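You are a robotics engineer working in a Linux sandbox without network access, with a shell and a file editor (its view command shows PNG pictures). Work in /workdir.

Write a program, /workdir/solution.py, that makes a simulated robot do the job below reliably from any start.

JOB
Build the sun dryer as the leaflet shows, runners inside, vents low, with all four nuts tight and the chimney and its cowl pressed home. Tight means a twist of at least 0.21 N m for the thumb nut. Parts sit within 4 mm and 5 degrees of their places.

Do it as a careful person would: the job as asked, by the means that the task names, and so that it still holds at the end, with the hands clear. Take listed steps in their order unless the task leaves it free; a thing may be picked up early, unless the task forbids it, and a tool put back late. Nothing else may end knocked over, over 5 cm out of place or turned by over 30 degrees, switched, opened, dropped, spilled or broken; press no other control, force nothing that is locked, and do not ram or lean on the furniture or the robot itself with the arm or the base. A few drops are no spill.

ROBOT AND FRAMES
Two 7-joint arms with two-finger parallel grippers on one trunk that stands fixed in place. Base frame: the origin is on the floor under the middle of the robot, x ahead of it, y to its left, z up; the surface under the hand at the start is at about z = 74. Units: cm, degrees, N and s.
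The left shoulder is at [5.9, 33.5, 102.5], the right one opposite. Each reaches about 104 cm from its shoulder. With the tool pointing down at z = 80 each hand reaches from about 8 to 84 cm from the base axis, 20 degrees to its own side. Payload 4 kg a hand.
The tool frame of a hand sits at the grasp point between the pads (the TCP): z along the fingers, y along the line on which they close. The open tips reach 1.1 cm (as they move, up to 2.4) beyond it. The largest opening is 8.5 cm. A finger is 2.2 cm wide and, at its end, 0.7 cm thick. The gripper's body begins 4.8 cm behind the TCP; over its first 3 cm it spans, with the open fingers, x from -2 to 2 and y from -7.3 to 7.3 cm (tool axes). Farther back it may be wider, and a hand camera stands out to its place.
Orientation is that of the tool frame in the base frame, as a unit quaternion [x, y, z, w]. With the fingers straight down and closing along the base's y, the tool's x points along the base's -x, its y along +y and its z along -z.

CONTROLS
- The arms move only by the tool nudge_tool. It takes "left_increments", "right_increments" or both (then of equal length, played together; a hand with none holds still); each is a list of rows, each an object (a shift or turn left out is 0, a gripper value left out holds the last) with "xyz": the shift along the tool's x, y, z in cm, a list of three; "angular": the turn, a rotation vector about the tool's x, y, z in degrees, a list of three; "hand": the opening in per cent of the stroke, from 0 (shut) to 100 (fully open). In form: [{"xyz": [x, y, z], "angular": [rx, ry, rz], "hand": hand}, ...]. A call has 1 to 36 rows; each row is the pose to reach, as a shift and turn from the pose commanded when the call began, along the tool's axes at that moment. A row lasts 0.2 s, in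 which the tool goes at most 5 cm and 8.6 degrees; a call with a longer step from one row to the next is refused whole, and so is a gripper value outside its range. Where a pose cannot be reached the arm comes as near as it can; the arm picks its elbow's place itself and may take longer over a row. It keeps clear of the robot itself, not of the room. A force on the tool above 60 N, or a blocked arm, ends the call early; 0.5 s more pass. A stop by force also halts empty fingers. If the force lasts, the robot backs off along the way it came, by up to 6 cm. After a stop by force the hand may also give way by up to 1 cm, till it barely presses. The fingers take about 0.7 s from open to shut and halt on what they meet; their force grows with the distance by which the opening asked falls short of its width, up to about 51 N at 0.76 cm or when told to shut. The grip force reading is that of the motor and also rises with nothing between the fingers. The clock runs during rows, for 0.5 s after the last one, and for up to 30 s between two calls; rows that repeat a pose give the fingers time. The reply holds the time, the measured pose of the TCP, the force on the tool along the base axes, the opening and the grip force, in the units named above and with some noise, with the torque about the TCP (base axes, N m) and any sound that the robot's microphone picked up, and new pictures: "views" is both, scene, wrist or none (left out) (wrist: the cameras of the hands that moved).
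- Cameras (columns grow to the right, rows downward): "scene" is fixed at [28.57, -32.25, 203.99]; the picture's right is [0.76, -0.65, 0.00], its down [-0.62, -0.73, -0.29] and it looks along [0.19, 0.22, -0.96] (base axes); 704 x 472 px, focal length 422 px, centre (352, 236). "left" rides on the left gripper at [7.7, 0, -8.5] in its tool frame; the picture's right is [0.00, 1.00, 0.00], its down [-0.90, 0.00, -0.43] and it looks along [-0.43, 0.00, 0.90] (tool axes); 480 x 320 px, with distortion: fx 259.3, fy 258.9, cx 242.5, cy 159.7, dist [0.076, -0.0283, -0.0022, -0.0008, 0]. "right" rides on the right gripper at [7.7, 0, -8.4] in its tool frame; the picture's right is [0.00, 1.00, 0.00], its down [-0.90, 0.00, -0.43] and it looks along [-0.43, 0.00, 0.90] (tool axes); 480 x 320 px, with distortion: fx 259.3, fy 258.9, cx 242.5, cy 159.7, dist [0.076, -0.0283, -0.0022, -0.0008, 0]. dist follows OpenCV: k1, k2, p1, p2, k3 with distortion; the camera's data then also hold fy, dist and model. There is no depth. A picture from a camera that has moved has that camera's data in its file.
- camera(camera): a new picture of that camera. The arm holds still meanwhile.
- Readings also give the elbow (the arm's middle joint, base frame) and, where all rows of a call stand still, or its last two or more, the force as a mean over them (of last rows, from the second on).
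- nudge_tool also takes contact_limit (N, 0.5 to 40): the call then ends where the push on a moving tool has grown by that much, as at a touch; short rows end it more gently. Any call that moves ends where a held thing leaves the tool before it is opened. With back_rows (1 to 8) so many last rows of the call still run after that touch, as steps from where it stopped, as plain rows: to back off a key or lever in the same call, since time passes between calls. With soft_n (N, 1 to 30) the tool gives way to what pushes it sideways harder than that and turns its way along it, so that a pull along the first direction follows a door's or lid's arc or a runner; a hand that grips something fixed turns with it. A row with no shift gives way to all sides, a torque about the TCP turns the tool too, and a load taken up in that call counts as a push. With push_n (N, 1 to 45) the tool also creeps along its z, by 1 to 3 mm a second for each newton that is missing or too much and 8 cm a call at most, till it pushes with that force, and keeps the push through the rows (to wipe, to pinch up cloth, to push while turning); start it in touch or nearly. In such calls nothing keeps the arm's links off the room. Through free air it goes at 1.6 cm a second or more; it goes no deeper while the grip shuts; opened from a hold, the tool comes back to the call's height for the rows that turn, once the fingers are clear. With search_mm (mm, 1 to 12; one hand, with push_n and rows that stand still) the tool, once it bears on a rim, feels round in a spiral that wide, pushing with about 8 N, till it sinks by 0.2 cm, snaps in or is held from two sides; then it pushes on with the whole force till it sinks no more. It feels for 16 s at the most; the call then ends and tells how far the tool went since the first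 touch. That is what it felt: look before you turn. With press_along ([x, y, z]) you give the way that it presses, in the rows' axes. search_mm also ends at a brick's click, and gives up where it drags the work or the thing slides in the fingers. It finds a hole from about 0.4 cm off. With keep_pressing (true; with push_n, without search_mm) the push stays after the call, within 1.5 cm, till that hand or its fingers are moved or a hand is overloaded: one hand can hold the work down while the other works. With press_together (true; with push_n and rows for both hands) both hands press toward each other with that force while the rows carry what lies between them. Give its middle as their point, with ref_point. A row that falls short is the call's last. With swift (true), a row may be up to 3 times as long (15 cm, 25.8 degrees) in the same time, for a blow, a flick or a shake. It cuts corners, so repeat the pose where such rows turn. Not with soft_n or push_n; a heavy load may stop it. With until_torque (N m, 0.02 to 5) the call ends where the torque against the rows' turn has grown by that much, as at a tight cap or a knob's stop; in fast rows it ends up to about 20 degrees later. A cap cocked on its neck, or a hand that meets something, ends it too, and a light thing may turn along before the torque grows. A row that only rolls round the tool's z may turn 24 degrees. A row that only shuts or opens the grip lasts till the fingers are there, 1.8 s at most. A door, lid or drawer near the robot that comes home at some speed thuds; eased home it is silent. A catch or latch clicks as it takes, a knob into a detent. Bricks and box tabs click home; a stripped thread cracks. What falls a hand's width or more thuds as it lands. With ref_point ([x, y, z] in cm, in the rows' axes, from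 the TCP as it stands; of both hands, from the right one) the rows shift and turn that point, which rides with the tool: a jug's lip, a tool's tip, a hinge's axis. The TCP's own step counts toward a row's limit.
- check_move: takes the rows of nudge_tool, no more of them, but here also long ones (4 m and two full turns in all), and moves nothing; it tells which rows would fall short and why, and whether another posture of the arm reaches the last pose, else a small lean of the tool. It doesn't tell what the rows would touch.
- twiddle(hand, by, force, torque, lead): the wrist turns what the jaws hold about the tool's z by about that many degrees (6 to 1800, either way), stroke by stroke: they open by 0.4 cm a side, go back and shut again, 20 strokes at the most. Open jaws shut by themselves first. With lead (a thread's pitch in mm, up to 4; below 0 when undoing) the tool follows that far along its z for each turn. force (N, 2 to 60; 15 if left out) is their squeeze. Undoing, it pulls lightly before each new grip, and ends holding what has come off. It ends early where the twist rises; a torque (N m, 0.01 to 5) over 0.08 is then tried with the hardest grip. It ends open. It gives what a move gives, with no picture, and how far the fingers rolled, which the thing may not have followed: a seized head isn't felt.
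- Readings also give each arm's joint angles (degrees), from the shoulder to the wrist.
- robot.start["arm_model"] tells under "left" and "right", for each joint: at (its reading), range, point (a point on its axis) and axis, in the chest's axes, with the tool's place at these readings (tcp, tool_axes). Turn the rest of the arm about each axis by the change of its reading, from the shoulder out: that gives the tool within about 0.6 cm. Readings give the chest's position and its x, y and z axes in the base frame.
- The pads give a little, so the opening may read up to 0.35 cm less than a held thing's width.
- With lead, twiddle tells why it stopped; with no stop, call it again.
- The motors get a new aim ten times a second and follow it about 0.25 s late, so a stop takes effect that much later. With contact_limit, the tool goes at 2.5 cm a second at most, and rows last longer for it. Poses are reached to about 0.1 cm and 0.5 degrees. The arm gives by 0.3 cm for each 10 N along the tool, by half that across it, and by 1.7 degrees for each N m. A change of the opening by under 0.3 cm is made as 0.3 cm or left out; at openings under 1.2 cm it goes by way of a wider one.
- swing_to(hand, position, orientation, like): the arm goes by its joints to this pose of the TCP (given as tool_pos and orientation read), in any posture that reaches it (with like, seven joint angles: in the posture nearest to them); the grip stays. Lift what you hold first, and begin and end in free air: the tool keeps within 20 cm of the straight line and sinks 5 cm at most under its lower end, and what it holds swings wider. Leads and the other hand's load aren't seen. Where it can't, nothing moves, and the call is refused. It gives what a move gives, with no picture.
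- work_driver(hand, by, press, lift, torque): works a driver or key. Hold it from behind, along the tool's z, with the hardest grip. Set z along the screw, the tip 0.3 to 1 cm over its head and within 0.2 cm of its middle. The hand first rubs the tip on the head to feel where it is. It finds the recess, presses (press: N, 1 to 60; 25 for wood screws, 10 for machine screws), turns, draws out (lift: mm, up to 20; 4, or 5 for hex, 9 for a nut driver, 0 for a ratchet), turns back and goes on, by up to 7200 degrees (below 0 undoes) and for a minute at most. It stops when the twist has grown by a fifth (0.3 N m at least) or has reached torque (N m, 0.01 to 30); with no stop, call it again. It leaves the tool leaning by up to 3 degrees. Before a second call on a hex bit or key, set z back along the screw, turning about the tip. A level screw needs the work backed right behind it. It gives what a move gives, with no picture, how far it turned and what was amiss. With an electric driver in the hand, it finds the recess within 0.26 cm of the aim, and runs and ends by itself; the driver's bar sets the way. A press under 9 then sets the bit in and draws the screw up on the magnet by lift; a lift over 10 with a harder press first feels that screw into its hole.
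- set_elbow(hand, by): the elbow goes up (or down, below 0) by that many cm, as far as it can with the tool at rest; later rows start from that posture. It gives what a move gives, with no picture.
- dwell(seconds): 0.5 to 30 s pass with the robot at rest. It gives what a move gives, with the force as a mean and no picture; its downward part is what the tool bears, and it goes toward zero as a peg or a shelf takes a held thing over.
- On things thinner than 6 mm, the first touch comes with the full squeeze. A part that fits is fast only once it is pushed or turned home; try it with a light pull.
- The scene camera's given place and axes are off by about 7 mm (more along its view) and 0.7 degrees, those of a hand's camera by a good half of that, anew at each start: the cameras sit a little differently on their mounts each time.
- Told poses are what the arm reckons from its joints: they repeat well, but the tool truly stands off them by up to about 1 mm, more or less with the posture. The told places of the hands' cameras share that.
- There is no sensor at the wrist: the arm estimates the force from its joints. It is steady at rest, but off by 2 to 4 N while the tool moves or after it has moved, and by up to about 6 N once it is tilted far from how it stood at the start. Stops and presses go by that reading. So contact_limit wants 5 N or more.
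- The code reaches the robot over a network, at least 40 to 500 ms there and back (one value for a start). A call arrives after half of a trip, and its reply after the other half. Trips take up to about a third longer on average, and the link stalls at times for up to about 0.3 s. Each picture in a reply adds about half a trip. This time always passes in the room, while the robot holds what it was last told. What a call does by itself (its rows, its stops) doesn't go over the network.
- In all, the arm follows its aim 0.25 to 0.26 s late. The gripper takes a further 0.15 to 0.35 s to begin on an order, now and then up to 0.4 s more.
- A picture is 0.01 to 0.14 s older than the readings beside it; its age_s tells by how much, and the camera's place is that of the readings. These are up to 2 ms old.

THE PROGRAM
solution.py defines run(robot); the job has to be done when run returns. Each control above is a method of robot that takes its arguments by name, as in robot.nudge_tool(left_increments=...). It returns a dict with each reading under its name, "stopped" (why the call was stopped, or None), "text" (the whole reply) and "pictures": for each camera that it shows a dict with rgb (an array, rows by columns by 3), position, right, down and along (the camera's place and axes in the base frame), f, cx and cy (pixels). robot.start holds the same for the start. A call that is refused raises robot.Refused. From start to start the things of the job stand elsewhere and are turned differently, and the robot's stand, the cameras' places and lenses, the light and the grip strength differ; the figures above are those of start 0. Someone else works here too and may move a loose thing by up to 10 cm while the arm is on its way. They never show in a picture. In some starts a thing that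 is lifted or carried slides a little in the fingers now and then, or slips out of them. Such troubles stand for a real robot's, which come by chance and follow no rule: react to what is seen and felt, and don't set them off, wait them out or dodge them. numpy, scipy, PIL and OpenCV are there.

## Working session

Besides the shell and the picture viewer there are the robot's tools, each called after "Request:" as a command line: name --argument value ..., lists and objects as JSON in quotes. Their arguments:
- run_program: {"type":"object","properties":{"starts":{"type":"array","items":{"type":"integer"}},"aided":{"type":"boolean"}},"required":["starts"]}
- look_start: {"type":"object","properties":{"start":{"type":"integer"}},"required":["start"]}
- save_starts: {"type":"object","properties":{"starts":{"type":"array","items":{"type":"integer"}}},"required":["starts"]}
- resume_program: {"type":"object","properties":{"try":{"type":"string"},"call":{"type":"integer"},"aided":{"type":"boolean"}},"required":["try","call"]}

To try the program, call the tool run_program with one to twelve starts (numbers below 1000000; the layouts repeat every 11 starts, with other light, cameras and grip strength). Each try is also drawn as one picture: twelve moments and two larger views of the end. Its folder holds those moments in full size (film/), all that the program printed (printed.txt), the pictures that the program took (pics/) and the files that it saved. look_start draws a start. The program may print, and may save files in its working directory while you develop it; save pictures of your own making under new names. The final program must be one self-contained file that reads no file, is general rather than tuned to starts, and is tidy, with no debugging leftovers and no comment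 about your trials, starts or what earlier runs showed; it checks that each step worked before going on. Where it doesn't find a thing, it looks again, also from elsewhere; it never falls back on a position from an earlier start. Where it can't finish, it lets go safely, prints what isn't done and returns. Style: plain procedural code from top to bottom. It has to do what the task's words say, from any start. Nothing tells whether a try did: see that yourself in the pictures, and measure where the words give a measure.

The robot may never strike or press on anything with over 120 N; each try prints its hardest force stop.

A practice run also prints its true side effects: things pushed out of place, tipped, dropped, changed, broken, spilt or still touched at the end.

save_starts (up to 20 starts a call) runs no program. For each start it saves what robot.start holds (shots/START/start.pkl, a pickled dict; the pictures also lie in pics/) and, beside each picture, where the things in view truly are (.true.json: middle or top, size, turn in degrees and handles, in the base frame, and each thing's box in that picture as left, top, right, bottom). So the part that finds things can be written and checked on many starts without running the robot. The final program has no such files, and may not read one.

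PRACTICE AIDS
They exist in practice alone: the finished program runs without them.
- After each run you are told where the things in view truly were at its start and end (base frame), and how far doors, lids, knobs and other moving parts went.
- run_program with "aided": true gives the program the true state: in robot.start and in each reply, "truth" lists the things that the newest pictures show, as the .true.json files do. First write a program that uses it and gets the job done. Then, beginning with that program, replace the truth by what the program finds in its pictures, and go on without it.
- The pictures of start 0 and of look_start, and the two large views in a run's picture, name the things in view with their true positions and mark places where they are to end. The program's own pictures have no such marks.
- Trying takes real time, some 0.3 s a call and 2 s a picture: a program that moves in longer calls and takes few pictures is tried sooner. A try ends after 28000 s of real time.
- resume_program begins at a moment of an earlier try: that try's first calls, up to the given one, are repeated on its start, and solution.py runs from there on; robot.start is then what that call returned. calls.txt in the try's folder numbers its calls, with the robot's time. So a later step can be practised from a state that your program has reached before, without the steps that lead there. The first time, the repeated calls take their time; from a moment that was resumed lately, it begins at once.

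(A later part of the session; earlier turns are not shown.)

```bash
cd /workdir && cat dev/src/20_shapes* dev/src/30_models* dev/src/40_vision*
```

```text
# ---------------------------------------------------------------- shapes
# A shape has edges and solids. An edge sample is a row: point, tangent, the normals of its two faces, and a radius
# if it lies on the outline of a cylinder (the point is then on the axis). A solid is a row: middle, half sizes,
# whether it is round, and its colour.

PLAIN, DARK, LIGHT, BLACK, RED, WHITE = range(6)


def edge(a, b, n1, n2, step=0.5):
    a, b = np.array(a, float), np.array(b, float)
    length = np.linalg.norm(b - a)
    count = max(2, int(length / step))
    return [np.r_[a + (b - a) * (i + 1) / (count + 1), (b - a) / length, n1, n2, 0] for i in range(count)]


def prism(outline, z0, z1, step=0.5):
    """Edges of an upright prism; the outline runs anticlockwise."""
    points = np.c_[np.array(outline, float), np.zeros(len(outline))]
    normals = unit(np.cross(np.roll(points, -1, 0) - points, Z))
    rows = []
    for i, (a, b) in enumerate(zip(points, np.roll(points, -1, 0))):
        rows += edge(a + z1 * Z, b + z1 * Z, Z, normals[i], step) + edge(a + z0 * Z, b + z0 * Z, -Z, normals[i], step)
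        if np.cross(normals[i - 1], normals[i])[2] > 0:
            rows += edge(a + z0 * Z, a + z1 * Z, normals[i - 1], normals[i], step)
    return rows


def rectangle(x0, x1, y0, y1):
    return [(x0, y0), (x1, y0), (x1, y1), (x0, y1)]


def polygon(radius, count, x=0.0, y=0.0):
    turns = (np.arange(count) + 0.5) * 2 * np.pi / count
    return np.c_[x + radius * np.cos(turns), y + radius * np.sin(turns)]


def opening(outline, z, step=0.5, up=Z):
    """The rim of a hole in a flat face."""
    points = np.c_[np.array(outline, float), np.full(len(outline), z)]
    return [row for a, b in zip(points, np.roll(points, -1, 0)) for row in edge(a, b, up, 0 * Z, step)]


def ring(radius, z, face, x=0.0, y=0.0, hole=False, count=24):
    rows = []
    for out in np.c_[polygon(1, count), np.zeros(count)]:
        rows.append(np.r_[np.array([x, y, z]) + radius * out, np.cross(Z, out), face, 0 * Z if hole else out, 0])
    return rows


def solid(x0, x1, y0, y1, z0, z1, colour=PLAIN, is_round=0):
    return [(x0 + x1) / 2, (y0 + y1) / 2, (z0 + z1) / 2, (x1 - x0) / 2, (y1 - y0) / 2, (z1 - z0) / 2, is_round, colour]


def disc(radius, z0, z1, colour=PLAIN):
    return solid(-radius, radius, -radius, radius, z0, z1, colour, 1)


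def box(x0, x1, y0, y1, z0, z1, colour=PLAIN, step=0.5):
    return prism(rectangle(x0, x1, y0, y1), z0, z1, step), [solid(x0, x1, y0, y1, z0, z1, colour)]


def cylinder(radius, z0, z1, colour=PLAIN, step=0.25, count=24):
    rows = ring(radius, z1, Z, count=count) + ring(radius, z0, -Z, count=count)
    for side in (-1, 1):
        rows += [np.r_[row[:12], side * radius] for row in edge(z0 * Z, z1 * Z, 0 * Z, 0 * Z, step)]
    return rows, [disc(radius, z0, z1, colour)]


def corners(row):
    outline = polygon(row[3], 12) if row[6] else np.array(rectangle(-row[3], row[3], -row[4], row[4]))
    return row[:3] + np.array([(x, y, z) for z in (-row[5], row[5]) for x, y in outline])


def skeleton(solids, step=1.0):
    """Points along the edges of the solids, for finding collisions."""
    points = []
    for row in solids:
        low, high = np.split(corners(row), 2)
        for a, b in itertools.chain(zip(low, high), zip(low, np.roll(low, 1, 0)), zip(high, np.roll(high, 1, 0))):
            points += list(np.linspace(a, b, 2 + int(np.linalg.norm(b - a) / step)))
    return np.unique(np.round(points, 3), axis=0).reshape(-1, 3)


def shape(*pieces):
    solids = np.array([row for _, rows in pieces for row in rows], float).reshape(-1, 8)
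    points = skeleton(solids)
    return {"edges": np.array([row for rows, _ in pieces for row in rows]).reshape(-1, 13), "solids": solids, "points": points,
            "bounds": np.array([solid(*np.c_[points.min(0), points.max(0)].ravel())])}


def distances(points, solids):
    """How far each point is from the nearest of the solids; below zero inside."""
    local = points[:, None] - solids[None, :, :3]
    over = np.abs(local) - solids[None, :, 3:6]
    radial = np.linalg.norm(local[..., :2], axis=2) - solids[None, :, 3]
    over[..., 0] = np.where(solids[:, 6] > 0, radial, over[..., 0])
    over[..., 1] = np.where(solids[:, 6] > 0, -9, over[..., 1])
    return (np.linalg.norm(np.maximum(over, 0), axis=2) + np.minimum(over.max(2), 0)).min(1, initial=99)


def blocked(points, eye, solids, grow):
    """Which of the points are hidden from the eye by the solids, grown by so much."""
    half = solids[None, :, 3:6] + grow
    start = points[:, None] - solids[None, :, :3]
    way = (eye - points)[:, None] + 1e-9
    a, b = (-half - start) / way, (half - start) / way
    near, far = np.minimum(a, b).max(2), np.maximum(a, b).min(2)
    if solids[:, 6].any():
        square = (way[..., :2] ** 2).sum(2)
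        middle = -(start[..., :2] * way[..., :2]).sum(2) / square
        spread = middle ** 2 - ((start[..., :2] ** 2).sum(2) - half[..., 0] ** 2) / square
        root = np.where(spread > 0, np.sqrt(np.abs(spread)), -1)
        near = np.where(solids[:, 6] > 0, np.maximum(near, middle - root), near)
        far = np.where(solids[:, 6] > 0, np.minimum(far, middle + root), far)
    return ((near < far) & (far > 0) & (near < 1)).any(1)


# ---------------------------------------------------------------- the hand and the kit

FULL_OPENING = 8.5
DOWN = turn(Y, 180)  # fingers straight down, the camera on the side of -x
SOCKET_X, SOCKET_Y = 13.2, 9.2
CORNERS = ((-1, -1), (1, -1), (1, 1), (-1, 1))
BASE_HEIGHT, WALL_HEIGHT, RUNNER_TOP, SCREEN_HEIGHT, LID_THICKNESS, LID_HOLES = 2.4, 11.0, 4.4, 2.8, 1.2, 7.8
TENON, STUD, SPIGOT, CHIMNEY_HEIGHT, PLUG, STEM = 1.7, 2.3, 1.0, 7.5, 1.2, 2.0


def finger_tip(width):
    """How far the finger tips reach beyond the TCP; they swing forward as they close."""
    return 2.4 + 5.7 * (np.sqrt(1 - (width / 11.4 - 0.1) ** 2) - 1)


def hand_shape(width, with_wrist=True):
    return rounded_hand_shape(round(float(width), 1), with_wrist)


@functools.cache
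def rounded_hand_shape(width, with_wrist):
    tip, gap = finger_tip(width), width / 2
    rows = [solid(-2, 2, -4.3, 4.3, -9, -4.8)]
    for y0, y1, half, z0, z1 in ((gap, gap + 0.7, 1.1, tip - 4, tip), (gap + 0.6, gap + 1.3, 0.8, tip - 4, tip - 0.6),
                                 (gap + 0.1, gap + 3.2, 1.4, tip - 5.5, tip - 3.3),
                                 (max(gap - 1, 0.1), gap + 3.4, 1.95, tip - 8, tip - 4.3),
                                 (0, max(gap + 3.2, 6.4), 1.95, -9.5, tip - 6.3)):
        rows += [solid(-half, half, y0, y1, z0, z1), solid(-half, half, -y1, -y0, z0, z1)]
    if with_wrist:
        rows += [disc(3.9, -15, -8.5), disc(4.7, -35, -14), solid(-6.1, -3, -1.8, 1.8, -12.5, -8),
                 solid(3, 10.3, -1.8, 1.8, -12.5, -7.3), solid(3, 8.5, -4.8, 4.8, -18.5, -14)]
    return shape(([], rows))


def base_shape():
    sockets = [(opening(np.array(rectangle(-0.7, 0.7, -0.7, 0.7)) + (SOCKET_X * x, SOCKET_Y * y), 0, 0.25), []) for x, y in CORNERS]
    return shape(box(-15.5, 15.5, -11.5, 11.5, -2.0, 0, DARK, 0.7), *sockets)


def post_shape():
    """The origin is at the shoulder; the grooves face +x and +y."""
    side, groove, floor = 1.2, 0.34, 0.6
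    outline = [(-side, -side), (side, -side), (side, -groove), (floor, -groove), (floor, groove), (side, groove),
               (side, side), (groove, side), (groove, floor), (-groove, floor), (-groove, side), (-side, side)]
    return shape((prism(outline, 0, WALL_HEIGHT, 0.4), [solid(-side, side, -side, side, 0, WALL_HEIGHT, LIGHT)]),
                 box(-0.68, 0.68, -0.68, 0.68, -TENON, 0, LIGHT, 0.4),
                 cylinder(0.265, WALL_HEIGHT, WALL_HEIGHT + STUD - 0.1, count=8))


def vented_wall_shape():
    """The origin is under the middle, as with an end wall; the vent is low."""
    half, vent = 0.31, rectangle(-8, 8, 1.5, 3.5)
    rims = [row for y in (-half, half) for a, b in zip(vent, np.roll(vent, -1, 0))
            for row in edge((a[0], y, a[1]), (b[0], y, b[1]), np.sign(y) * Y, 0 * Z)]
    boards = [solid(x0, x1, -half, half, z0, z1, LIGHT) for x0, x1, z0, z1 in ((-12.5, 12.5, 3.5, WALL_HEIGHT), (-12.5, 12.5, 0, 1.5),
                                                                               (-12.5, -8, 1.5, 3.5), (8, 12.5, 1.5, 3.5))]
    return shape((prism(rectangle(-12.5, 12.5, -half, half), 0, WALL_HEIGHT) + rims, boards))


def screen_shape():
    fields = [(opening(rectangle(x0, x1, -7, 7), SCREEN_HEIGHT), []) for x0, x1 in ((-11.5, -0.7), (0.7, 11.5))]
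    bars = [solid(*bar, 0, SCREEN_HEIGHT, LIGHT) for bar in ((-12.7, 12.7, -7.8, -7), (-12.7, 12.7, 7, 7.8), (-12.7, -11.5, -7, 7),
                                                            (-0.7, 0.7, -7, 7), (11.5, 12.7, -7, 7))]
    return shape((prism(rectangle(-12.7, 12.7, -7.8, 7.8), 0, SCREEN_HEIGHT), bars + [solid(-11.5, 11.5, -7, 7, 0, 0.2)]), *fields)


def lid_shape():
    top = LID_THICKNESS
    rims = opening(rectangle(-11.8, 11.8, -7.62, -2.6), top) + opening(rectangle(-11.8, 11.8, 2.6, 7.62), top)
    rims += ring(1.52, top, Z, LID_HOLES, hole=True) + ring(0.28, top, Z, -LID_HOLES, hole=True, count=10)
    for x, y in CORNERS:
        rims += ring(0.4, top, Z, SOCKET_X * x, SOCKET_Y * y, hole=True, count=12)
    bars = [solid(*bar, 0, top, DARK) for bar in ((-15, 15, -10.8, -7.6), (-15, 15, 7.6, 10.8), (-15, -11.8, -7.6, 7.6),
                                                  (11.8, 15, -7.6, 7.6), (-11.8, 6.4, -2.6, 2.6), (9.2, 11.8, -2.6, 2.6))]
    return shape((prism(rectangle(-15, 15, -10.8, 10.8), 0, top) + rims, bars + [solid(-11.8, 11.8, -7.6, 7.6, 0.05, top - 0.2)]),
                 box(-2.78, 2.78, -0.78, 0.78, top, 3.7, LIGHT))


def cowl_shape():
    """The sides mirror the table, so only the rims of the faces are to be seen."""
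    rims = ring(2.4, 3.15, Z, hole=True, count=40) + ring(2.4, 2.25, -Z, hole=True, count=40) + ring(1.25, 0, -Z, hole=True)
    return shape((rims, [disc(1.3, 0, PLUG), disc(1.6, PLUG, 2.25), disc(2.4, 2.25, 3.1),
                         disc(2.4, 3.1, 3.15, WHITE), disc(1.2, 3.15, 3.7, WHITE), disc(0.3, 3.7, 4.3, WHITE)]))


def thermometer_shape():
    rims = ring(1.82, 3.45, Z, hole=True, count=40) + ring(2, STEM, -Z, hole=True, count=40)
    return shape((rims, [disc(2, STEM, 3.3), disc(1.82, 3.3, 3.45, WHITE)]), cylinder(0.2, 0, STEM, step=0.4, count=4))


def nut_shape():
    """The origin is under the boss; flats face x and y."""
    rims = ring(0.3, 1.7, Z, hole=True, count=10) + ring(0.3, 0, -Z, hole=True, count=10)
    return shape((prism(polygon(1.46, 8), 0.4, 1.7, 0.28) + rims, [disc(1.35, 0.4, 1.7, RED)]),
                 cylinder(0.8, 0, 0.4, RED, count=16))


SHAPES = {
    "base": base_shape(),
    "post": post_shape(),
    "end wall": shape(box(-8.5, 8.5, -0.31, 0.31, 0, WALL_HEIGHT, LIGHT), box(-7, 7, 0.3, 1.08, RUNNER_TOP - 1, RUNNER_TOP, DARK)),
    "vented wall": vented_wall_shape(),
    "heat plate": shape(box(-11.86, 11.86, -8.7, 8.7, 0, 0.2, BLACK), box(-3.48, 3.48, -0.3, 0.3, 0.2, 2.8, BLACK)),
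    "screen": screen_shape(),
    "lid": lid_shape(),
    "nut": nut_shape(),
    "chimney": shape(cylinder(1.6, 0.4, CHIMNEY_HEIGHT, BLACK), cylinder(1.88, 0, 0.4, BLACK, 0.12), cylinder(1.5, -SPIGOT, 0, BLACK)),
    "cowl": cowl_shape(),
    "thermometer": thermometer_shape(),
    "post rack": shape(box(-3, 3, -11, 11, 0, 2.6, DARK)),
    "wall rack": shape(box(-7, 7, -6.8, 6.8, 0, 3.4, DARK)),
    "nut stand": shape(box(-10, 10, -2.2, 2.2, 0, 1.2, DARK), ([], [solid(x - 0.2, x + 0.2, -0.2, 0.2, 1.2, 2.0) for x in (-7.2, -2.4, 2.4, 7.2)])),
    "block": shape(box(-3, 3, -3, 3, 0, 2.0, DARK)),
    "leaflet": shape((edge((0, -21, 0), (0, 21, 0), -X, 0 * Z, 1) + [row for y in (-21, 21) for row in edge((0, y, 0), (10.2, y, 27.9), -X, 0 * Z, 1)],
                      [solid(0, 1.6, -21, 21, 0, 0.3, WHITE)] + [solid(0.364 * z, 12, -21, 21, z, z + 4) for z in range(0, 28, 4)])),
}
TOPS = {"base": 0, "heat plate": 0.2, "screen": 0.2, "lid": LID_THICKNESS, "nut stand": 1.2, "block": 2.0}  # what others may lie on
FLAT_PARTS = ("heat plate", "screen", "lid")
SMALL_PARTS = ("nut", "chimney", "cowl", "thermometer")
REST_TILTS = {"nut": (0, 180, 90), "chimney": (92, 0, 180), "cowl": (0, 63, 90, 155), "thermometer": (0, 47, 90, 180)}  # how they may lie


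def make_thing(kind, pose):
    return {"kind": kind, "shape": SHAPES[kind], "pose": pose}


# ---------------------------------------------------------------- measuring in pictures
# A shot is a picture with the tool's pose. A thing is a dict with its shape, its pose and, while it is carried,
# the hand that holds it; the pose is then in the frame of that tool.

CONTRAST = np.array([[0.3, 0.3, 0.2], [1.0, -1.0, 0.0], [0.35, 0.35, -0.7]], np.float32)


def among(thing, things):
    return any(thing is other for other in things)


def without(things, left_out):
    return [thing for thing in things if not among(thing, left_out)]


def told_pose(picture):
    return frame(picture["position"], np.array(picture["along"]), np.array(picture["right"]))


def make_shot(hand, picture, tools, widths):
    rgb = picture["rgb"].astype(np.float32)
    lens = (picture["f"], picture.get("fy", picture["f"]), picture["cx"], picture["cy"], *picture.get("dist", np.zeros(5)))
    return {"hand": hand, "rgb": rgb, "contrast": cv2.GaussianBlur(rgb @ CONTRAST.T, (0, 0), 0.6), "lens": lens,
            "told": tools[hand] @ S["mount"][hand], "tools": tools, "widths": widths, "wobble": np.eye(4)}


def eye_pose(shot):
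    return shot["told"] @ S["mount error"][shot["hand"]] @ shot["wobble"]


def to_pixels(shot, points):
    """Pixels of points in the camera's frame; those out of sight land outside the picture."""
    fx, fy, cx, cy, k1, k2, p1, p2, k3 = shot["lens"]
    depth = np.maximum(points[..., 2], 1e-3)
    x, y = points[..., 0] / depth, points[..., 1] / depth
    r2 = x * x + y * y
    radial = np.where(r2 < 2, 1 + r2 * (k1 + r2 * (k2 + r2 * k3)), 1e3)
    return np.stack([fx * (x * radial + 2 * p1 * x * y + p2 * (r2 + 2 * x * x)) + cx - 0.5,
                     fy * (y * radial + 2 * p2 * x * y + p1 * (r2 + 2 * y * y)) + cy - 0.5], -1)


def project(shot, points):
    return to_pixels(shot, apply(inv(eye_pose(shot)), points))


def inside(shot, pixels, margin):
    rows, columns = shot["rgb"].shape[:2]
    return (pixels > margin).all(-1) & (pixels < np.array([columns, rows]) - 1 - margin).all(-1)


def sample(image, pixels):
    grid = pixels.astype(np.float32).reshape(len(pixels), -1, 2)
    values = cv2.remap(image, grid, None, cv2.INTER_LINEAR, borderMode=cv2.BORDER_REPLICATE)
    return values.reshape(pixels.shape[:-1] + image.shape[2:])


def pose_in(shot, thing):
    return shot["tools"][thing["hand"]] @ thing["pose"] if thing.get("hand") else thing["pose"]


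def hidden(shot, points, things, grow=0.1):
    """Which points are hidden by these things or by the hands."""
    eye = eye_pose(shot)[:3, 3]
    screens = [(pose_in(shot, thing), thing["shape"], grow) for thing in things]
    screens += [(tool, hand_shape(shot["widths"][hand], hand != shot["hand"]), 0.1) for hand, tool in shot["tools"].items()]
    result = np.zeros(len(points), bool)
    for pose, body, margin in screens:
        back = inv(pose)
        own_points, own_eye = apply(back, points), apply(back, eye)
        behind = ~result & blocked(own_points, own_eye, body["bounds"], margin)
        if behind.any():
            result[behind] = blocked(own_points[behind], own_eye, body["solids"], margin)
    return result


def visible_edges(shot, thing, others):
    """The thing's edge samples that the shot shows: points and tangents in its frame, and which are outlines."""
    pose = pose_in(shot, thing)
    eye = apply(inv(pose), eye_pose(shot)[:3, 3])
    rows = thing["shape"]["edges"]
    points, tangents, radius = rows[:, :3].copy(), rows[:, 3:6], rows[:, 12]
    limb = radius != 0
    if limb.any():
        to_eye = (eye - points[limb]) * [1, 1, 0]
        cos = np.minimum(np.abs(radius[limb]) / np.maximum(np.linalg.norm(to_eye, axis=1), 1e-6), 1)[:, None]
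        points[limb] += (np.abs(radius[limb, None]) * cos * unit(to_eye)
                         + radius[limb, None] * np.sqrt(1 - cos ** 2) * np.cross(Z, unit(to_eye)))
    sight = unit(eye - points)
    facing = np.stack([(rows[:, 6:9] * sight).sum(1), (rows[:, 9:12] * sight).sum(1)], 1)
    outline = limb | ((facing.max(1) > 0.05) & (facing.min(1) <= 0.03))
    keep = (outline | (facing.min(1) > 0.25)) & (np.abs((tangents * sight).sum(1)) < 0.98)
    keep &= inside(shot, project(shot, apply(pose, points)), 5)
    if keep.any():
        keep[keep] = ~blocked(points[keep], eye, thing["shape"]["solids"], -0.02)
        keep[keep] = ~hidden(shot, apply(pose, points[keep] + 0.3 * sight[keep]), without(others, [thing]))
    return points[keep], tangents[keep], outline[keep]


def match_edges(shot, pixels, normals, reach):
    """For each pixel the offset along its normal to the likeliest edge, and that edge's contrast."""
    steps = np.arange(-reach - 1, reach + 1.01, 0.5)
    along = np.stack([-normals[:, 1], normals[:, 0]], 1)
    grid = (pixels[:, None, None] + steps[None, :, None, None] * normals[:, None, None]
            + np.array([-1, 0, 1])[None, None, :, None] * along[:, None, None])
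    profile = sample(shot["contrast"], grid).mean(2)
    slope = np.linalg.norm(profile[:, 2:] - profile[:, :-2], axis=2)
    peak = (slope[:, 1:-1] >= slope[:, :-2]) & (slope[:, 1:-1] >= slope[:, 2:])
    score = peak * np.sqrt(slope[:, 1:-1]) * np.exp(-0.5 * (steps[2:-2] / (0.8 * reach)) ** 2)
    best, row = score.argmax(1) + 1, np.arange(len(pixels))
    before, top, after = slope[row, best - 1], slope[row, best], slope[row, best + 1]
    fine = np.clip(0.5 * (before - after) / np.minimum(before - 2 * top + after, -1e-6), -1, 1)
    return steps[best + 1] + 0.5 * fine, top * (score.max(1) > 0)


def edge_terms(shot, thing, samples, reach):
    """Offsets of the matched edges, their contrast, the points in the camera's frame and how the offsets change as these move."""
    points, tangents, _ = samples
    view = inv(eye_pose(shot)) @ pose_in(shot, thing)
    seen = apply(view, points)
    pixels = to_pixels(shot, seen)
    along = unit(to_pixels(shot, seen + 0.01 * tangents @ view[:3, :3].T) - pixels)
    normals = np.stack([along[:, 1], -along[:, 0]], 1)
    slope = np.stack([((to_pixels(shot, seen + 0.001 * axis) - pixels) * normals).sum(1) for axis in (X, Y, Z)], 1) / 0.001
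    return *match_edges(shot, pixels, normals, reach), seen, slope


def leverage(points, slope, pivot):
    """How the offsets change as the points are shifted along and turned about the pivot's axes."""
    slope = slope @ pivot[:3, :3]
    return np.c_[slope, np.cross(apply(inv(pivot), points), slope)]


def fit(shots, loose, others=(), reaches=(8, 5, 3, 2, 2), wobble=None, mount=None, anchors=()):
    """Moves rigid groups of things, given as (things, play), till their edges lie on those in the shots.

    A play is how far a pose may be off, along and about the axes of the table or of the tool that holds it. With
    wobble each shot's camera but the first may be off by such a play too, and with mount the cameras on their mounts.
    Anchors are measured but stay put. Each thing notes the share of its outline that was seen.
    """
    blocks = [(group, play, np.eye(4) if group[0].get("hand") else shift(group[0]["pose"][:3, 3])) for group, play in loose]
    blocks += [([shot], wobble, None) for shot in shots[1:] if wobble] + [([hand], mount, None) for hand in HANDS if mount]
    stiffness = np.array([1 / np.maximum(np.r_[play[:3], np.radians(play[3:])], 1e-5) ** 2 for _, play, _ in blocks]).ravel()
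    things = list({id(thing): thing for group in [anchors] + [group for group, _ in loose] for thing in group}.values())
    others = without(others, things) + things
    drift = np.zeros(len(stiffness))
    for round_, reach in enumerate(reaches):
        if round_ % 2 == 0:
            pairs = [(shot, thing, visible_edges(shot, thing, others)) for shot in shots for thing in things
                     if not among(thing, shot.get("disregard", ()))]
        rows, offsets, weights = [], [], []
        found = {id(thing): np.zeros(3) for thing in things}
        for shot, thing, samples in pairs:
            if not len(outline := samples[2]):
                continue
            offset, contrast, seen, slope = edge_terms(shot, thing, samples, reach)
            row = np.zeros((len(offset), len(blocks), 6))
            for i, (group, _, pivot) in enumerate(blocks):
                if among(thing, group):
                    row[:, i] = leverage(seen, slope, inv(eye_pose(shot)) @ pose_in(shot, {**thing, "pose": pivot}))
                elif group == [shot["hand"]] or (among(shot, group) and thing.get("hand") != shot["hand"]):
                    row[:, i] = -leverage(seen, slope, np.eye(4))
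            rows.append(row.reshape(len(offset), -1))
            offsets.append(offset)
            weights.append(np.clip((contrast - 1.5) / 8, 0, 1) * np.where(outline, 1, 0.5 if reach <= 3 else 0.1))
            contrast = contrast * (np.abs(offset) < 1)
            found[id(thing)] += (outline & (contrast > 3)).sum(), outline.sum(), np.clip(contrast / 4 - 1, -0.6, 1).sum()
        for thing, (matched, shown, support) in zip(things, found.values()):
            thing.update(seen=matched / (shown + 4), shown=shown, support=support)
        if not rows or not blocks:
            break
        rows, offsets, weights = np.vstack(rows), np.concatenate(offsets), np.concatenate(weights)
        step = np.zeros(len(stiffness))
        for scale in np.geomspace(0.6 * reach, 0.2 * reach, 6):
            weight = weights / (1 + ((offsets - rows @ step) / scale) ** 2) ** 2 * 4 / reach ** 2
            step = np.linalg.solve((rows.T * weight) @ rows + np.diag(stiffness), (rows.T * weight) @ offsets - stiffness * drift)
        drift += step
        for (group, _, pivot), change in zip(blocks, map(twist, step.reshape(-1, 6))):
            for member in group:
                if pivot is not None:
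                    member["pose"] = pivot @ change @ inv(pivot) @ member["pose"]
                elif member in HANDS:
                    S["mount error"][member] = S["mount error"][member] @ change
                else:
                    member["wobble"] = member["wobble"] @ change


def share_seen(things):
    return np.average([thing["seen"] for thing in things], weights=[thing["shown"] + 0.1 for thing in things])
```

```bash
cd /workdir && cat dev/debug.py dev/tools.py dev/m0.py dev/m1.py dev/ed.py dev/lg.sh dev/sum.sh; ls; ls tries* 2>/dev/null | tail -30
```

```text
# ---- dev-only instrumentation
import pickle as _pk, time as _time, traceback as _tb, os as _os
np.set_printoptions(precision=2,suppress=True,linewidth=200)
_T0=_time.time(); _N=[0,0]
def log(*a,**k):
    with open('log.txt','a') as f: print(*a,file=f,**k)
_command=command
def command(name,**k):
    want=None
    for h in HANDS:
        if h+'_increments' in k:
            row=k[h+'_increments'][-1]; want=tool_pose(h)@shift(row.get('xyz',[0,0,0]))@turn(row.get('angular',[0,0,0]))
    try: r=_command(name,**k)
    except Trouble as e:
        log('REFUSED',name,e); raise
    _N[0]+=1
    h='left' if 'left_increments' in k else 'right' if 'right_increments' in k else k.get('hand')
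    st=[f.name for f in _tb.extract_stack()[:-1] if f.name not in('_run_module_as_main','_run_code','command','follow','move','<module>','run','<lambda>','<genexpr>','<listcomp>')][-3:]
    if name=='camera': _N.append(r); del _N[2:-1]
    elif h in HANDS and 'left_tool_pos' in r:
        o={a:b for a,b in k.items() if not a.endswith('increments') and a not in('hand','position','orientation','like')}
        e='' if want is None else 'e=%s'%np.r_[(tool_pose(h)-want)[:3,3],rotvec(tool_pose(h)@inv(want))].round(2).tolist()
        log(f"#{_N[0]} t={r['t']} rt={_time.time()-_T0:.0f} {'/'.join(st)} {h[0]} {name[:5]} n={len(k.get(h+'_increments',[]))} {o or ''} p={r[h+'_tool_pos']} {e} F={r[h+'_wrist_force']} T={r[h+'_wrist_torque']} w={r[h+'_grip_width']} q={np.round(r[h+'_joint angles']).astype(int).tolist()} {r['stopped'] or ''}",
            *[l for l in r['text'].split('\n') if not l.startswith(('left_','right_','t:','chest','stopped','left joints allow','right joints allow'))])
    return r
_photo=photo
def photo(hand):
    s=_photo(hand); _N[1]+=1; r=_N[-1]; s['name']='s%03d'%_N[1]
    _pk.dump(dict(pic=r['pictures'][hand],hand=hand,r={k:v for k,v in S['readings'].items() if k not in('pictures','text','truth','arm_model')},truth=r.get('truth'),
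        mount=S['mount'],err=S['mount error'],table=S['table'],things=[{k:v for k,v in t.items() if k in('kind','pose','hand','placed','gripped')} for t in S['things']]),open(s['name']+'.pkl','wb'))
    log(f"#{_N[0]} photo {hand} {s['name']}")
    return s
K6=np.array([1,1,1,57.3,57.3,57.3])
def checkpoint(name):
    d={k:v for k,v in S.items() if k not in('robot','readings')}; d['readings']={k:v for k,v in S['readings'].items() if k not in('pictures','truth','arm_model')}
    _pk.dump((d,_N[0],_N[1]),open(f'state_{name}.pk','wb')); log('CHECKPOINT',name,'call',_N[0])
def resume(robot,path):
    d,_N[0],_N[1]=_pk.load(open('/workdir/runs/'+path,'rb')); S.update(d); S['robot']=robot; S.setdefault('heard','')
    S['readings']=robot.start if 'left_tool_pos' in robot.start else _command('dwell',seconds=0.5)
    for t in S['things']:
        if t['kind'] in SHAPES: t['shape']=SHAPES[t['kind']]
def inventory():
    for t in S['things']: log(t['kind'],where(t)[:3,3],'yaw %.1f tip %.1f seen %.2f'%(heading(where(t)),tipped(t),t.get('seen',0)),'placed' if t.get('placed') else '')
import glob,pickle,os,sys
import numpy as np
np.set_printoptions(precision=3,suppress=True,linewidth=200)
SRC=''.join(open(f).read() for f in sorted(glob.glob('/workdir/dev/src/*.py')))
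exec(compile(SRC,'SRC','exec'),globals())
S['mount error']={h:np.eye(4) for h in HANDS}
S['mount']={h:frame(np.array([7.686,0,-8.455]),np.array([-0.43,0,0.903]),Y) for h in HANDS}
S['green']={h:np.array([98.,122,95]) for h in HANDS}
K6=np.array([1,1,1,57.3,57.3,57.3])
def load(path):
    d=pickle.load(open(path+'.pkl','rb')); r=d['r']; h=d['hand']
    tools={}
    if 'mount' in d: S['mount']=d['mount']
    for k in HANDS:
        T=shift(r[k+'_tool_pos']); T[:3,:3]=Rotation.from_quat(r[k+'_orientation']).as_matrix(); tools[k]=T
    s=make_shot(h,d['pic'],tools,{k:r[k+'_grip_width'] for k in HANDS}); s['name']=os.path.basename(path); s['truth']=d['truth']; s['d']=d
    return s
def draw(shot,things,others=(),sc=3,crop=None,flip=True,gamma=0.8):
    im=cv2.resize(shot['rgb'][:,:,::-1].astype(np.uint8),None,fx=sc,fy=sc,interpolation=cv2.INTER_CUBIC)
    im=(255*(im/255.)**gamma).astype(np.uint8)
    allp=[]
    for t in things:
        P,T,o=visible_edges(shot,t,list(others)+list(things))
        if not len(P): continue
        px=(project(shot,apply(pose_in(shot,t),P))+0.5)*sc-0.5
        allp.append(px)
        for p,k in zip(px,o): cv2.circle(im,tuple(np.round(p*16).astype(int)),16,(255,0,255) if k else (255,255,0),-1,cv2.LINE_AA,4)
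    if crop is not None and allp:
        c=(np.vstack(allp).min(0)+np.vstack(allp).max(0))/2
        im=cv2.getRectSubPix(im,crop,tuple(map(float,c)))
    if flip: im=np.ascontiguousarray(im[::-1,::-1])
    cv2.putText(im,shot.get('name',''),(5,18),0,0.6,(0,255,255),2)
    return im
def sheet(ims,cols,out='/workdir/view/a.png'):
    ims=list(ims)
    while len(ims)%cols: ims.append(ims[0]*0)
    cv2.imwrite(out,np.vstack([np.hstack(ims[i:i+cols]) for i in range(0,len(ims),cols)]))
def rectify(shot,T,x0,x1,y0,y1,res,grid=1,gamma=0.8):
    xs=np.arange(x0,x1,1/res); ys=np.arange(y1,y0,-1/res)
    P=np.stack(list(np.meshgrid(xs,ys))+[np.zeros((len(ys),len(xs)))],-1)
    px=project(shot,apply(T,P)).astype(np.float32)
    im=cv2.remap(shot['rgb'][:,:,::-1].astype(np.uint8),px,None,cv2.INTER_CUBIC)
    im=(255*(im/255.)**gamma).astype(np.uint8)
    for x in np.arange(np.ceil(x0/grid)*grid,x1,grid):
        cv2.putText(im,'%g'%x,(int((x-x0)*res)-4,12),0,0.4,(0,255,255),1)
        for y in np.arange(np.ceil(y0/grid)*grid,y1,grid): cv2.circle(im,(int(round((x-x0)*res)),int(round((y1-y)*res))),1,(255,255,0),-1)
    for y in np.arange(np.ceil(y0/grid)*grid,y1,grid): cv2.putText(im,'%g'%y,(1,int((y1-y)*res)+4),0,0.4,(0,255,255),1)
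    return im
def shapefit(shots,build,p0,free,reaches=(4,3,2,2,2),others=(),wob=None):
    """build(p)->list of things; fits the named parameters by finite differences"""
    p=dict(p0)
    for reach in reaches:
        J=[];r=[];w=[]
        for si,s in enumerate(shots):
            th=build(p); alt=[build({**p,k:p[k]+1e-4}) for k in free]
            for i,t in enumerate(th):
                if t.get('only in',s) is not s: continue
                P,T,o=visible_edges(s,t,list(others)+th)
                if not len(P): continue
                W=apply(pose_in(s,t),P); px=project(s,W); al=unit(project(s,apply(pose_in(s,t),P+0.01*T))-px); n=np.c_[al[:,1],-al[:,0]]
                off,c=match_edges(s,px,n,reach); j=np.zeros((len(P),len(free)))
                for k,a in enumerate(alt):
                    P2,_,_=visible_edges(s,a[i],list(others)+a)
                    if len(P2)==len(P): j[:,k]=((project(s,apply(pose_in(s,a[i]),P2))-px)*n).sum(1)/1e-4
                    else: c=c*0
                J.append(j); r.append(off); w.append(np.clip((c-1.5)/8,0,1)*np.where(o,1,0.5))
        J=np.vstack(J); r=np.concatenate(r); w=np.concatenate(w); x=np.zeros(len(free))
        for sc in np.geomspace(0.6*reach,0.2*reach,6):
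            ww=w/(1+((r-J@x)/sc)**2)**2
            H=(J.T*ww)@J+np.eye(len(free))*1; x=np.linalg.solve(H,(J.T*ww)@r)
        for k,d in zip(free,x): p[k]+=d
    sd=0.4*np.sqrt(np.diag(np.linalg.inv(H)))
    print('  '.join('%s=%.3f(%.3f)'%(k,p[k],s) for k,s in zip(free,sd)),'| med',np.median(abs(r[w>0.3])).round(3))
    return p

def start_of(n):
    d=pickle.load(open(f'/workdir/shots/{n}/start.pkl','rb')); learn_arms(d); S.update(readings=d,things=[],table=74.0); return d
def restore(s):
    d=s['d']; S['mount']=d['mount']; S['mount error']=dict(d['err']); S['table']=d['table']; S['readings']=d['r']
    S['things']=[{**t,'shape':SHAPES[t['kind']]} for t in d['things'] if t['kind'] in SHAPES]; return S['things']
start_of(0)

KINDS={'dryer base':('base',1.2),'corner post':('post',-5.8),'end wall':('end wall',-5.5),'vented wall':('vented wall',-5.5),'heat plate':('heat plate',-1.4),'drying screen':('screen',-1.4),'glazed lid':('lid',-1.85),'thermometer':('thermometer',-1.7),'thumb nut':('nut',-0.85)}
def true_things(truths):
    out=[]
    for tr in truths:
        for t in tr or []:
            k,dz=KINDS[t['name']]
            P=shift(np.array(t['centre'],float))@turn(Z,t['yaw'])@shift(0,-0.39*(k=='end wall'),dz)
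            if not any(o['kind']==k and np.linalg.norm(o['pose'][:3,3]-P[:3,3])<0.5 for o in out): out.append({**make_thing(k,P),'tilt':t.get('tilt')})
    return out
def survey_data(n,run='007'):
    shots=[load(f[:-4]) for f in sorted(glob.glob(f'/workdir/runs/{run}_start{n}/s*.pkl'))]
    restore(shots[0]); S['things']=[]
    return shots,true_things([s['truth'] for s in shots])

PAL=np.array([(60,110,60),(30,60,130),(80,220,240),(0,0,0),(0,0,255),(255,255,255)],np.uint8)
def classim(s):
    c=colour_classes(s); im=PAL[c]; im[c<0]=(160,80,160); return cv2.resize(np.ascontiguousarray(im[::-1,::-1]),None,fx=2,fy=2,interpolation=0)

def state(n):
    start_of(n); r=S['readings']
    d,truth=pickle.load(open(f'/workdir/view/state{n}.pk','rb')); S.update(d); S['readings']=r
    for t in S['things']: t['shape']=SHAPES[t['kind']]
    if not any(t['kind']=='end wall' for t in S['things']):
        import json
        row=sorted([t for t in truth if t['kind'].endswith('wall')],key=lambda t:t['pose'][0,3])
        for t in row: t['pose']=frame(t['pose'][:3,3],Z,row[0]['pose'][:3,0])
        S['things']+=row; add_rack(row)
    if not any(t['kind']=='screen' for t in S['things']): S['things']+=[t for t in truth if t['kind']=='screen']
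    return truth
def log(*a,**k): print(*a,**k)

def ckpt(run,name,shot=None):
    d,a,b=pickle.load(open(f'/workdir/runs/{run}/state_{name}.pk','rb')); S.update(d)
    if 'readings' not in d: S['readings']=pickle.load(open(f'/workdir/runs/{run}/s{b:03d}.pkl','rb'))['r']
    for t in S['things']: t['shape']=SHAPES[t['kind']]
def spin_nut(hand,nut,degrees):
    nut['turned']=2000; return 'skipped'
def twist_borne(hand): return 1
def run(robot):
    resume(robot,'011_start1/state_7.pk')
    log(build(STEPS[7:]))
    for hand in HANDS: put_away(hand)
def sub(f,a,b):
    f='/workdir/dev/src/'+f; s=open(f).read(); assert s.count(a)==1,(f,a,s.count(a)); open(f,'w').write(s.replace(a,b))
def setdef(f,name,new):
    import re
    f='/workdir/dev/src/'+f; s=open(f).read()
    m=re.search(r'^def '+name+r'\(.*?(?=\n\n\n|\n*\Z)',s,re.S|re.M); assert m,name
    open(f,'w').write(s[:m.start()]+new.strip('\n')+s[m.end():])
#!/bin/bash
# lg.sh run : the summary lines of a log (no plain moves)
grep -vE '^#.*(\] *$|photo)' /workdir/runs/$1/log.txt | sed -E 's/ (e|T|q)=\[[^]]*\]//g; s/; the commanded pose.*//; s/the force on the tool changed by as much as was asked/contact/; s/stopped in row/row/; s/ rt=[0-9]+//; s/\{[^}]*\}//; s/  +/ /g' | cut -c1-${2:-170}
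#!/bin/bash
# sum.sh run... : troubles, relays, searches and the end of each run
for r in "$@"; do echo "== $r $(grep -E '^#[0-9]+ t=' /workdir/runs/$r/log.txt | tail -1 | cut -d' ' -f1-3)"; dev/lg.sh $r | grep -E 'TROUBLE|RELAY|searched|second look|STEP DONE|SURVEY|REFUSED|left the tool|dryer seen|thud|crack' | sed -E 's/STEP DONE (.*)/<\1>/; s/searched.*/s/' | tr '\n' ';' | cut -c1-1500; echo; tail -4 /workdir/runs/$r/printed.txt | grep -E 'built|Error|File' | cut -c1-250; done
dev
pics
runs
shots
solution.py
start0
view
```

```bash
cd /workdir && grep -h "TROUBLE" runs/0[1-2]*/log.txt | sed -E 's/[0-9.]+ cm/N cm/' | cut -c1-90 | sort | uniq -c | sort -rn | head -30; sed -n '/^def find_again/,/^$/p' dev/src_bak1/*.py; ls runs | tail -22 | tr '\n' ' '
```

```text
     30 TROUBLE no free way for the right hand
     11 TROUBLE no free way for the left hand
      9 TROUBLE the vented wall did not go in
      9 TROUBLE the end wall did not go in
      8 TROUBLE there is no way to take the post to its place
      8 TROUBLE the thermometer was not where it had been
      5 TROUBLE no vented wall is to be found
      4 TROUBLE the heat plate does not sit right
      4 TROUBLE the fingers met something on their way to the nut
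      2 TROUBLE the right hand did not get there (stopped in row 7 (right hand): the held thing le
      2 TROUBLE the post has to be taken in another way
      1 TROUBLE the vented wall was not where it had been
      1 TROUBLE the screen was not where it had been
      1 TROUBLE the screen did not go in
      1 TROUBLE the right hand did not get there (stopped in row 5 (right hand): the held thing le
      1 TROUBLE the right hand did not get there (stopped in row 12 (right hand): the held thing l
      1 TROUBLE the nut was not where it had been
      1 TROUBLE the left hand did not get there (stopped in row 22 (left hand): the held thing lef
      1 TROUBLE the heat plate was not where it had been
      1 TROUBLE the fingers closed to N cm on the vented wall
      1 TROUBLE the fingers closed to N cm on the screen
      1 TROUBLE the fingers closed to N cm on the nut
      1 TROUBLE the fingers closed to N cm on the heat plate
      1 TROUBLE the chimney was not where it had been
      1 TROUBLE the chimney has left the fingers
def find_again(thing, shots=()):
    """Finds a loose thing anew, with its rack if it stands in one; forgets it if it is nowhere near."""
    row = [other for other in S["things"] if "rack" in thing and other.get("rack") is thing["rack"]]
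    if not (row and search_near(row, shots)):
        thing.pop("rack", None)
        if not search_near([thing], shots):
            S["things"] = without(S["things"], [thing])

010_start1 011_start1 012_start1 013_start1 014_start1 015_start1 016_start1 017_start1 018_start1 019_start11 019_start13 019_start14 019_start15 020_start13 020_start14 020_start15 020_start16 021_start17 021_start18 021_start19 021_start20 021_start21 # NOTES (dev only)
```

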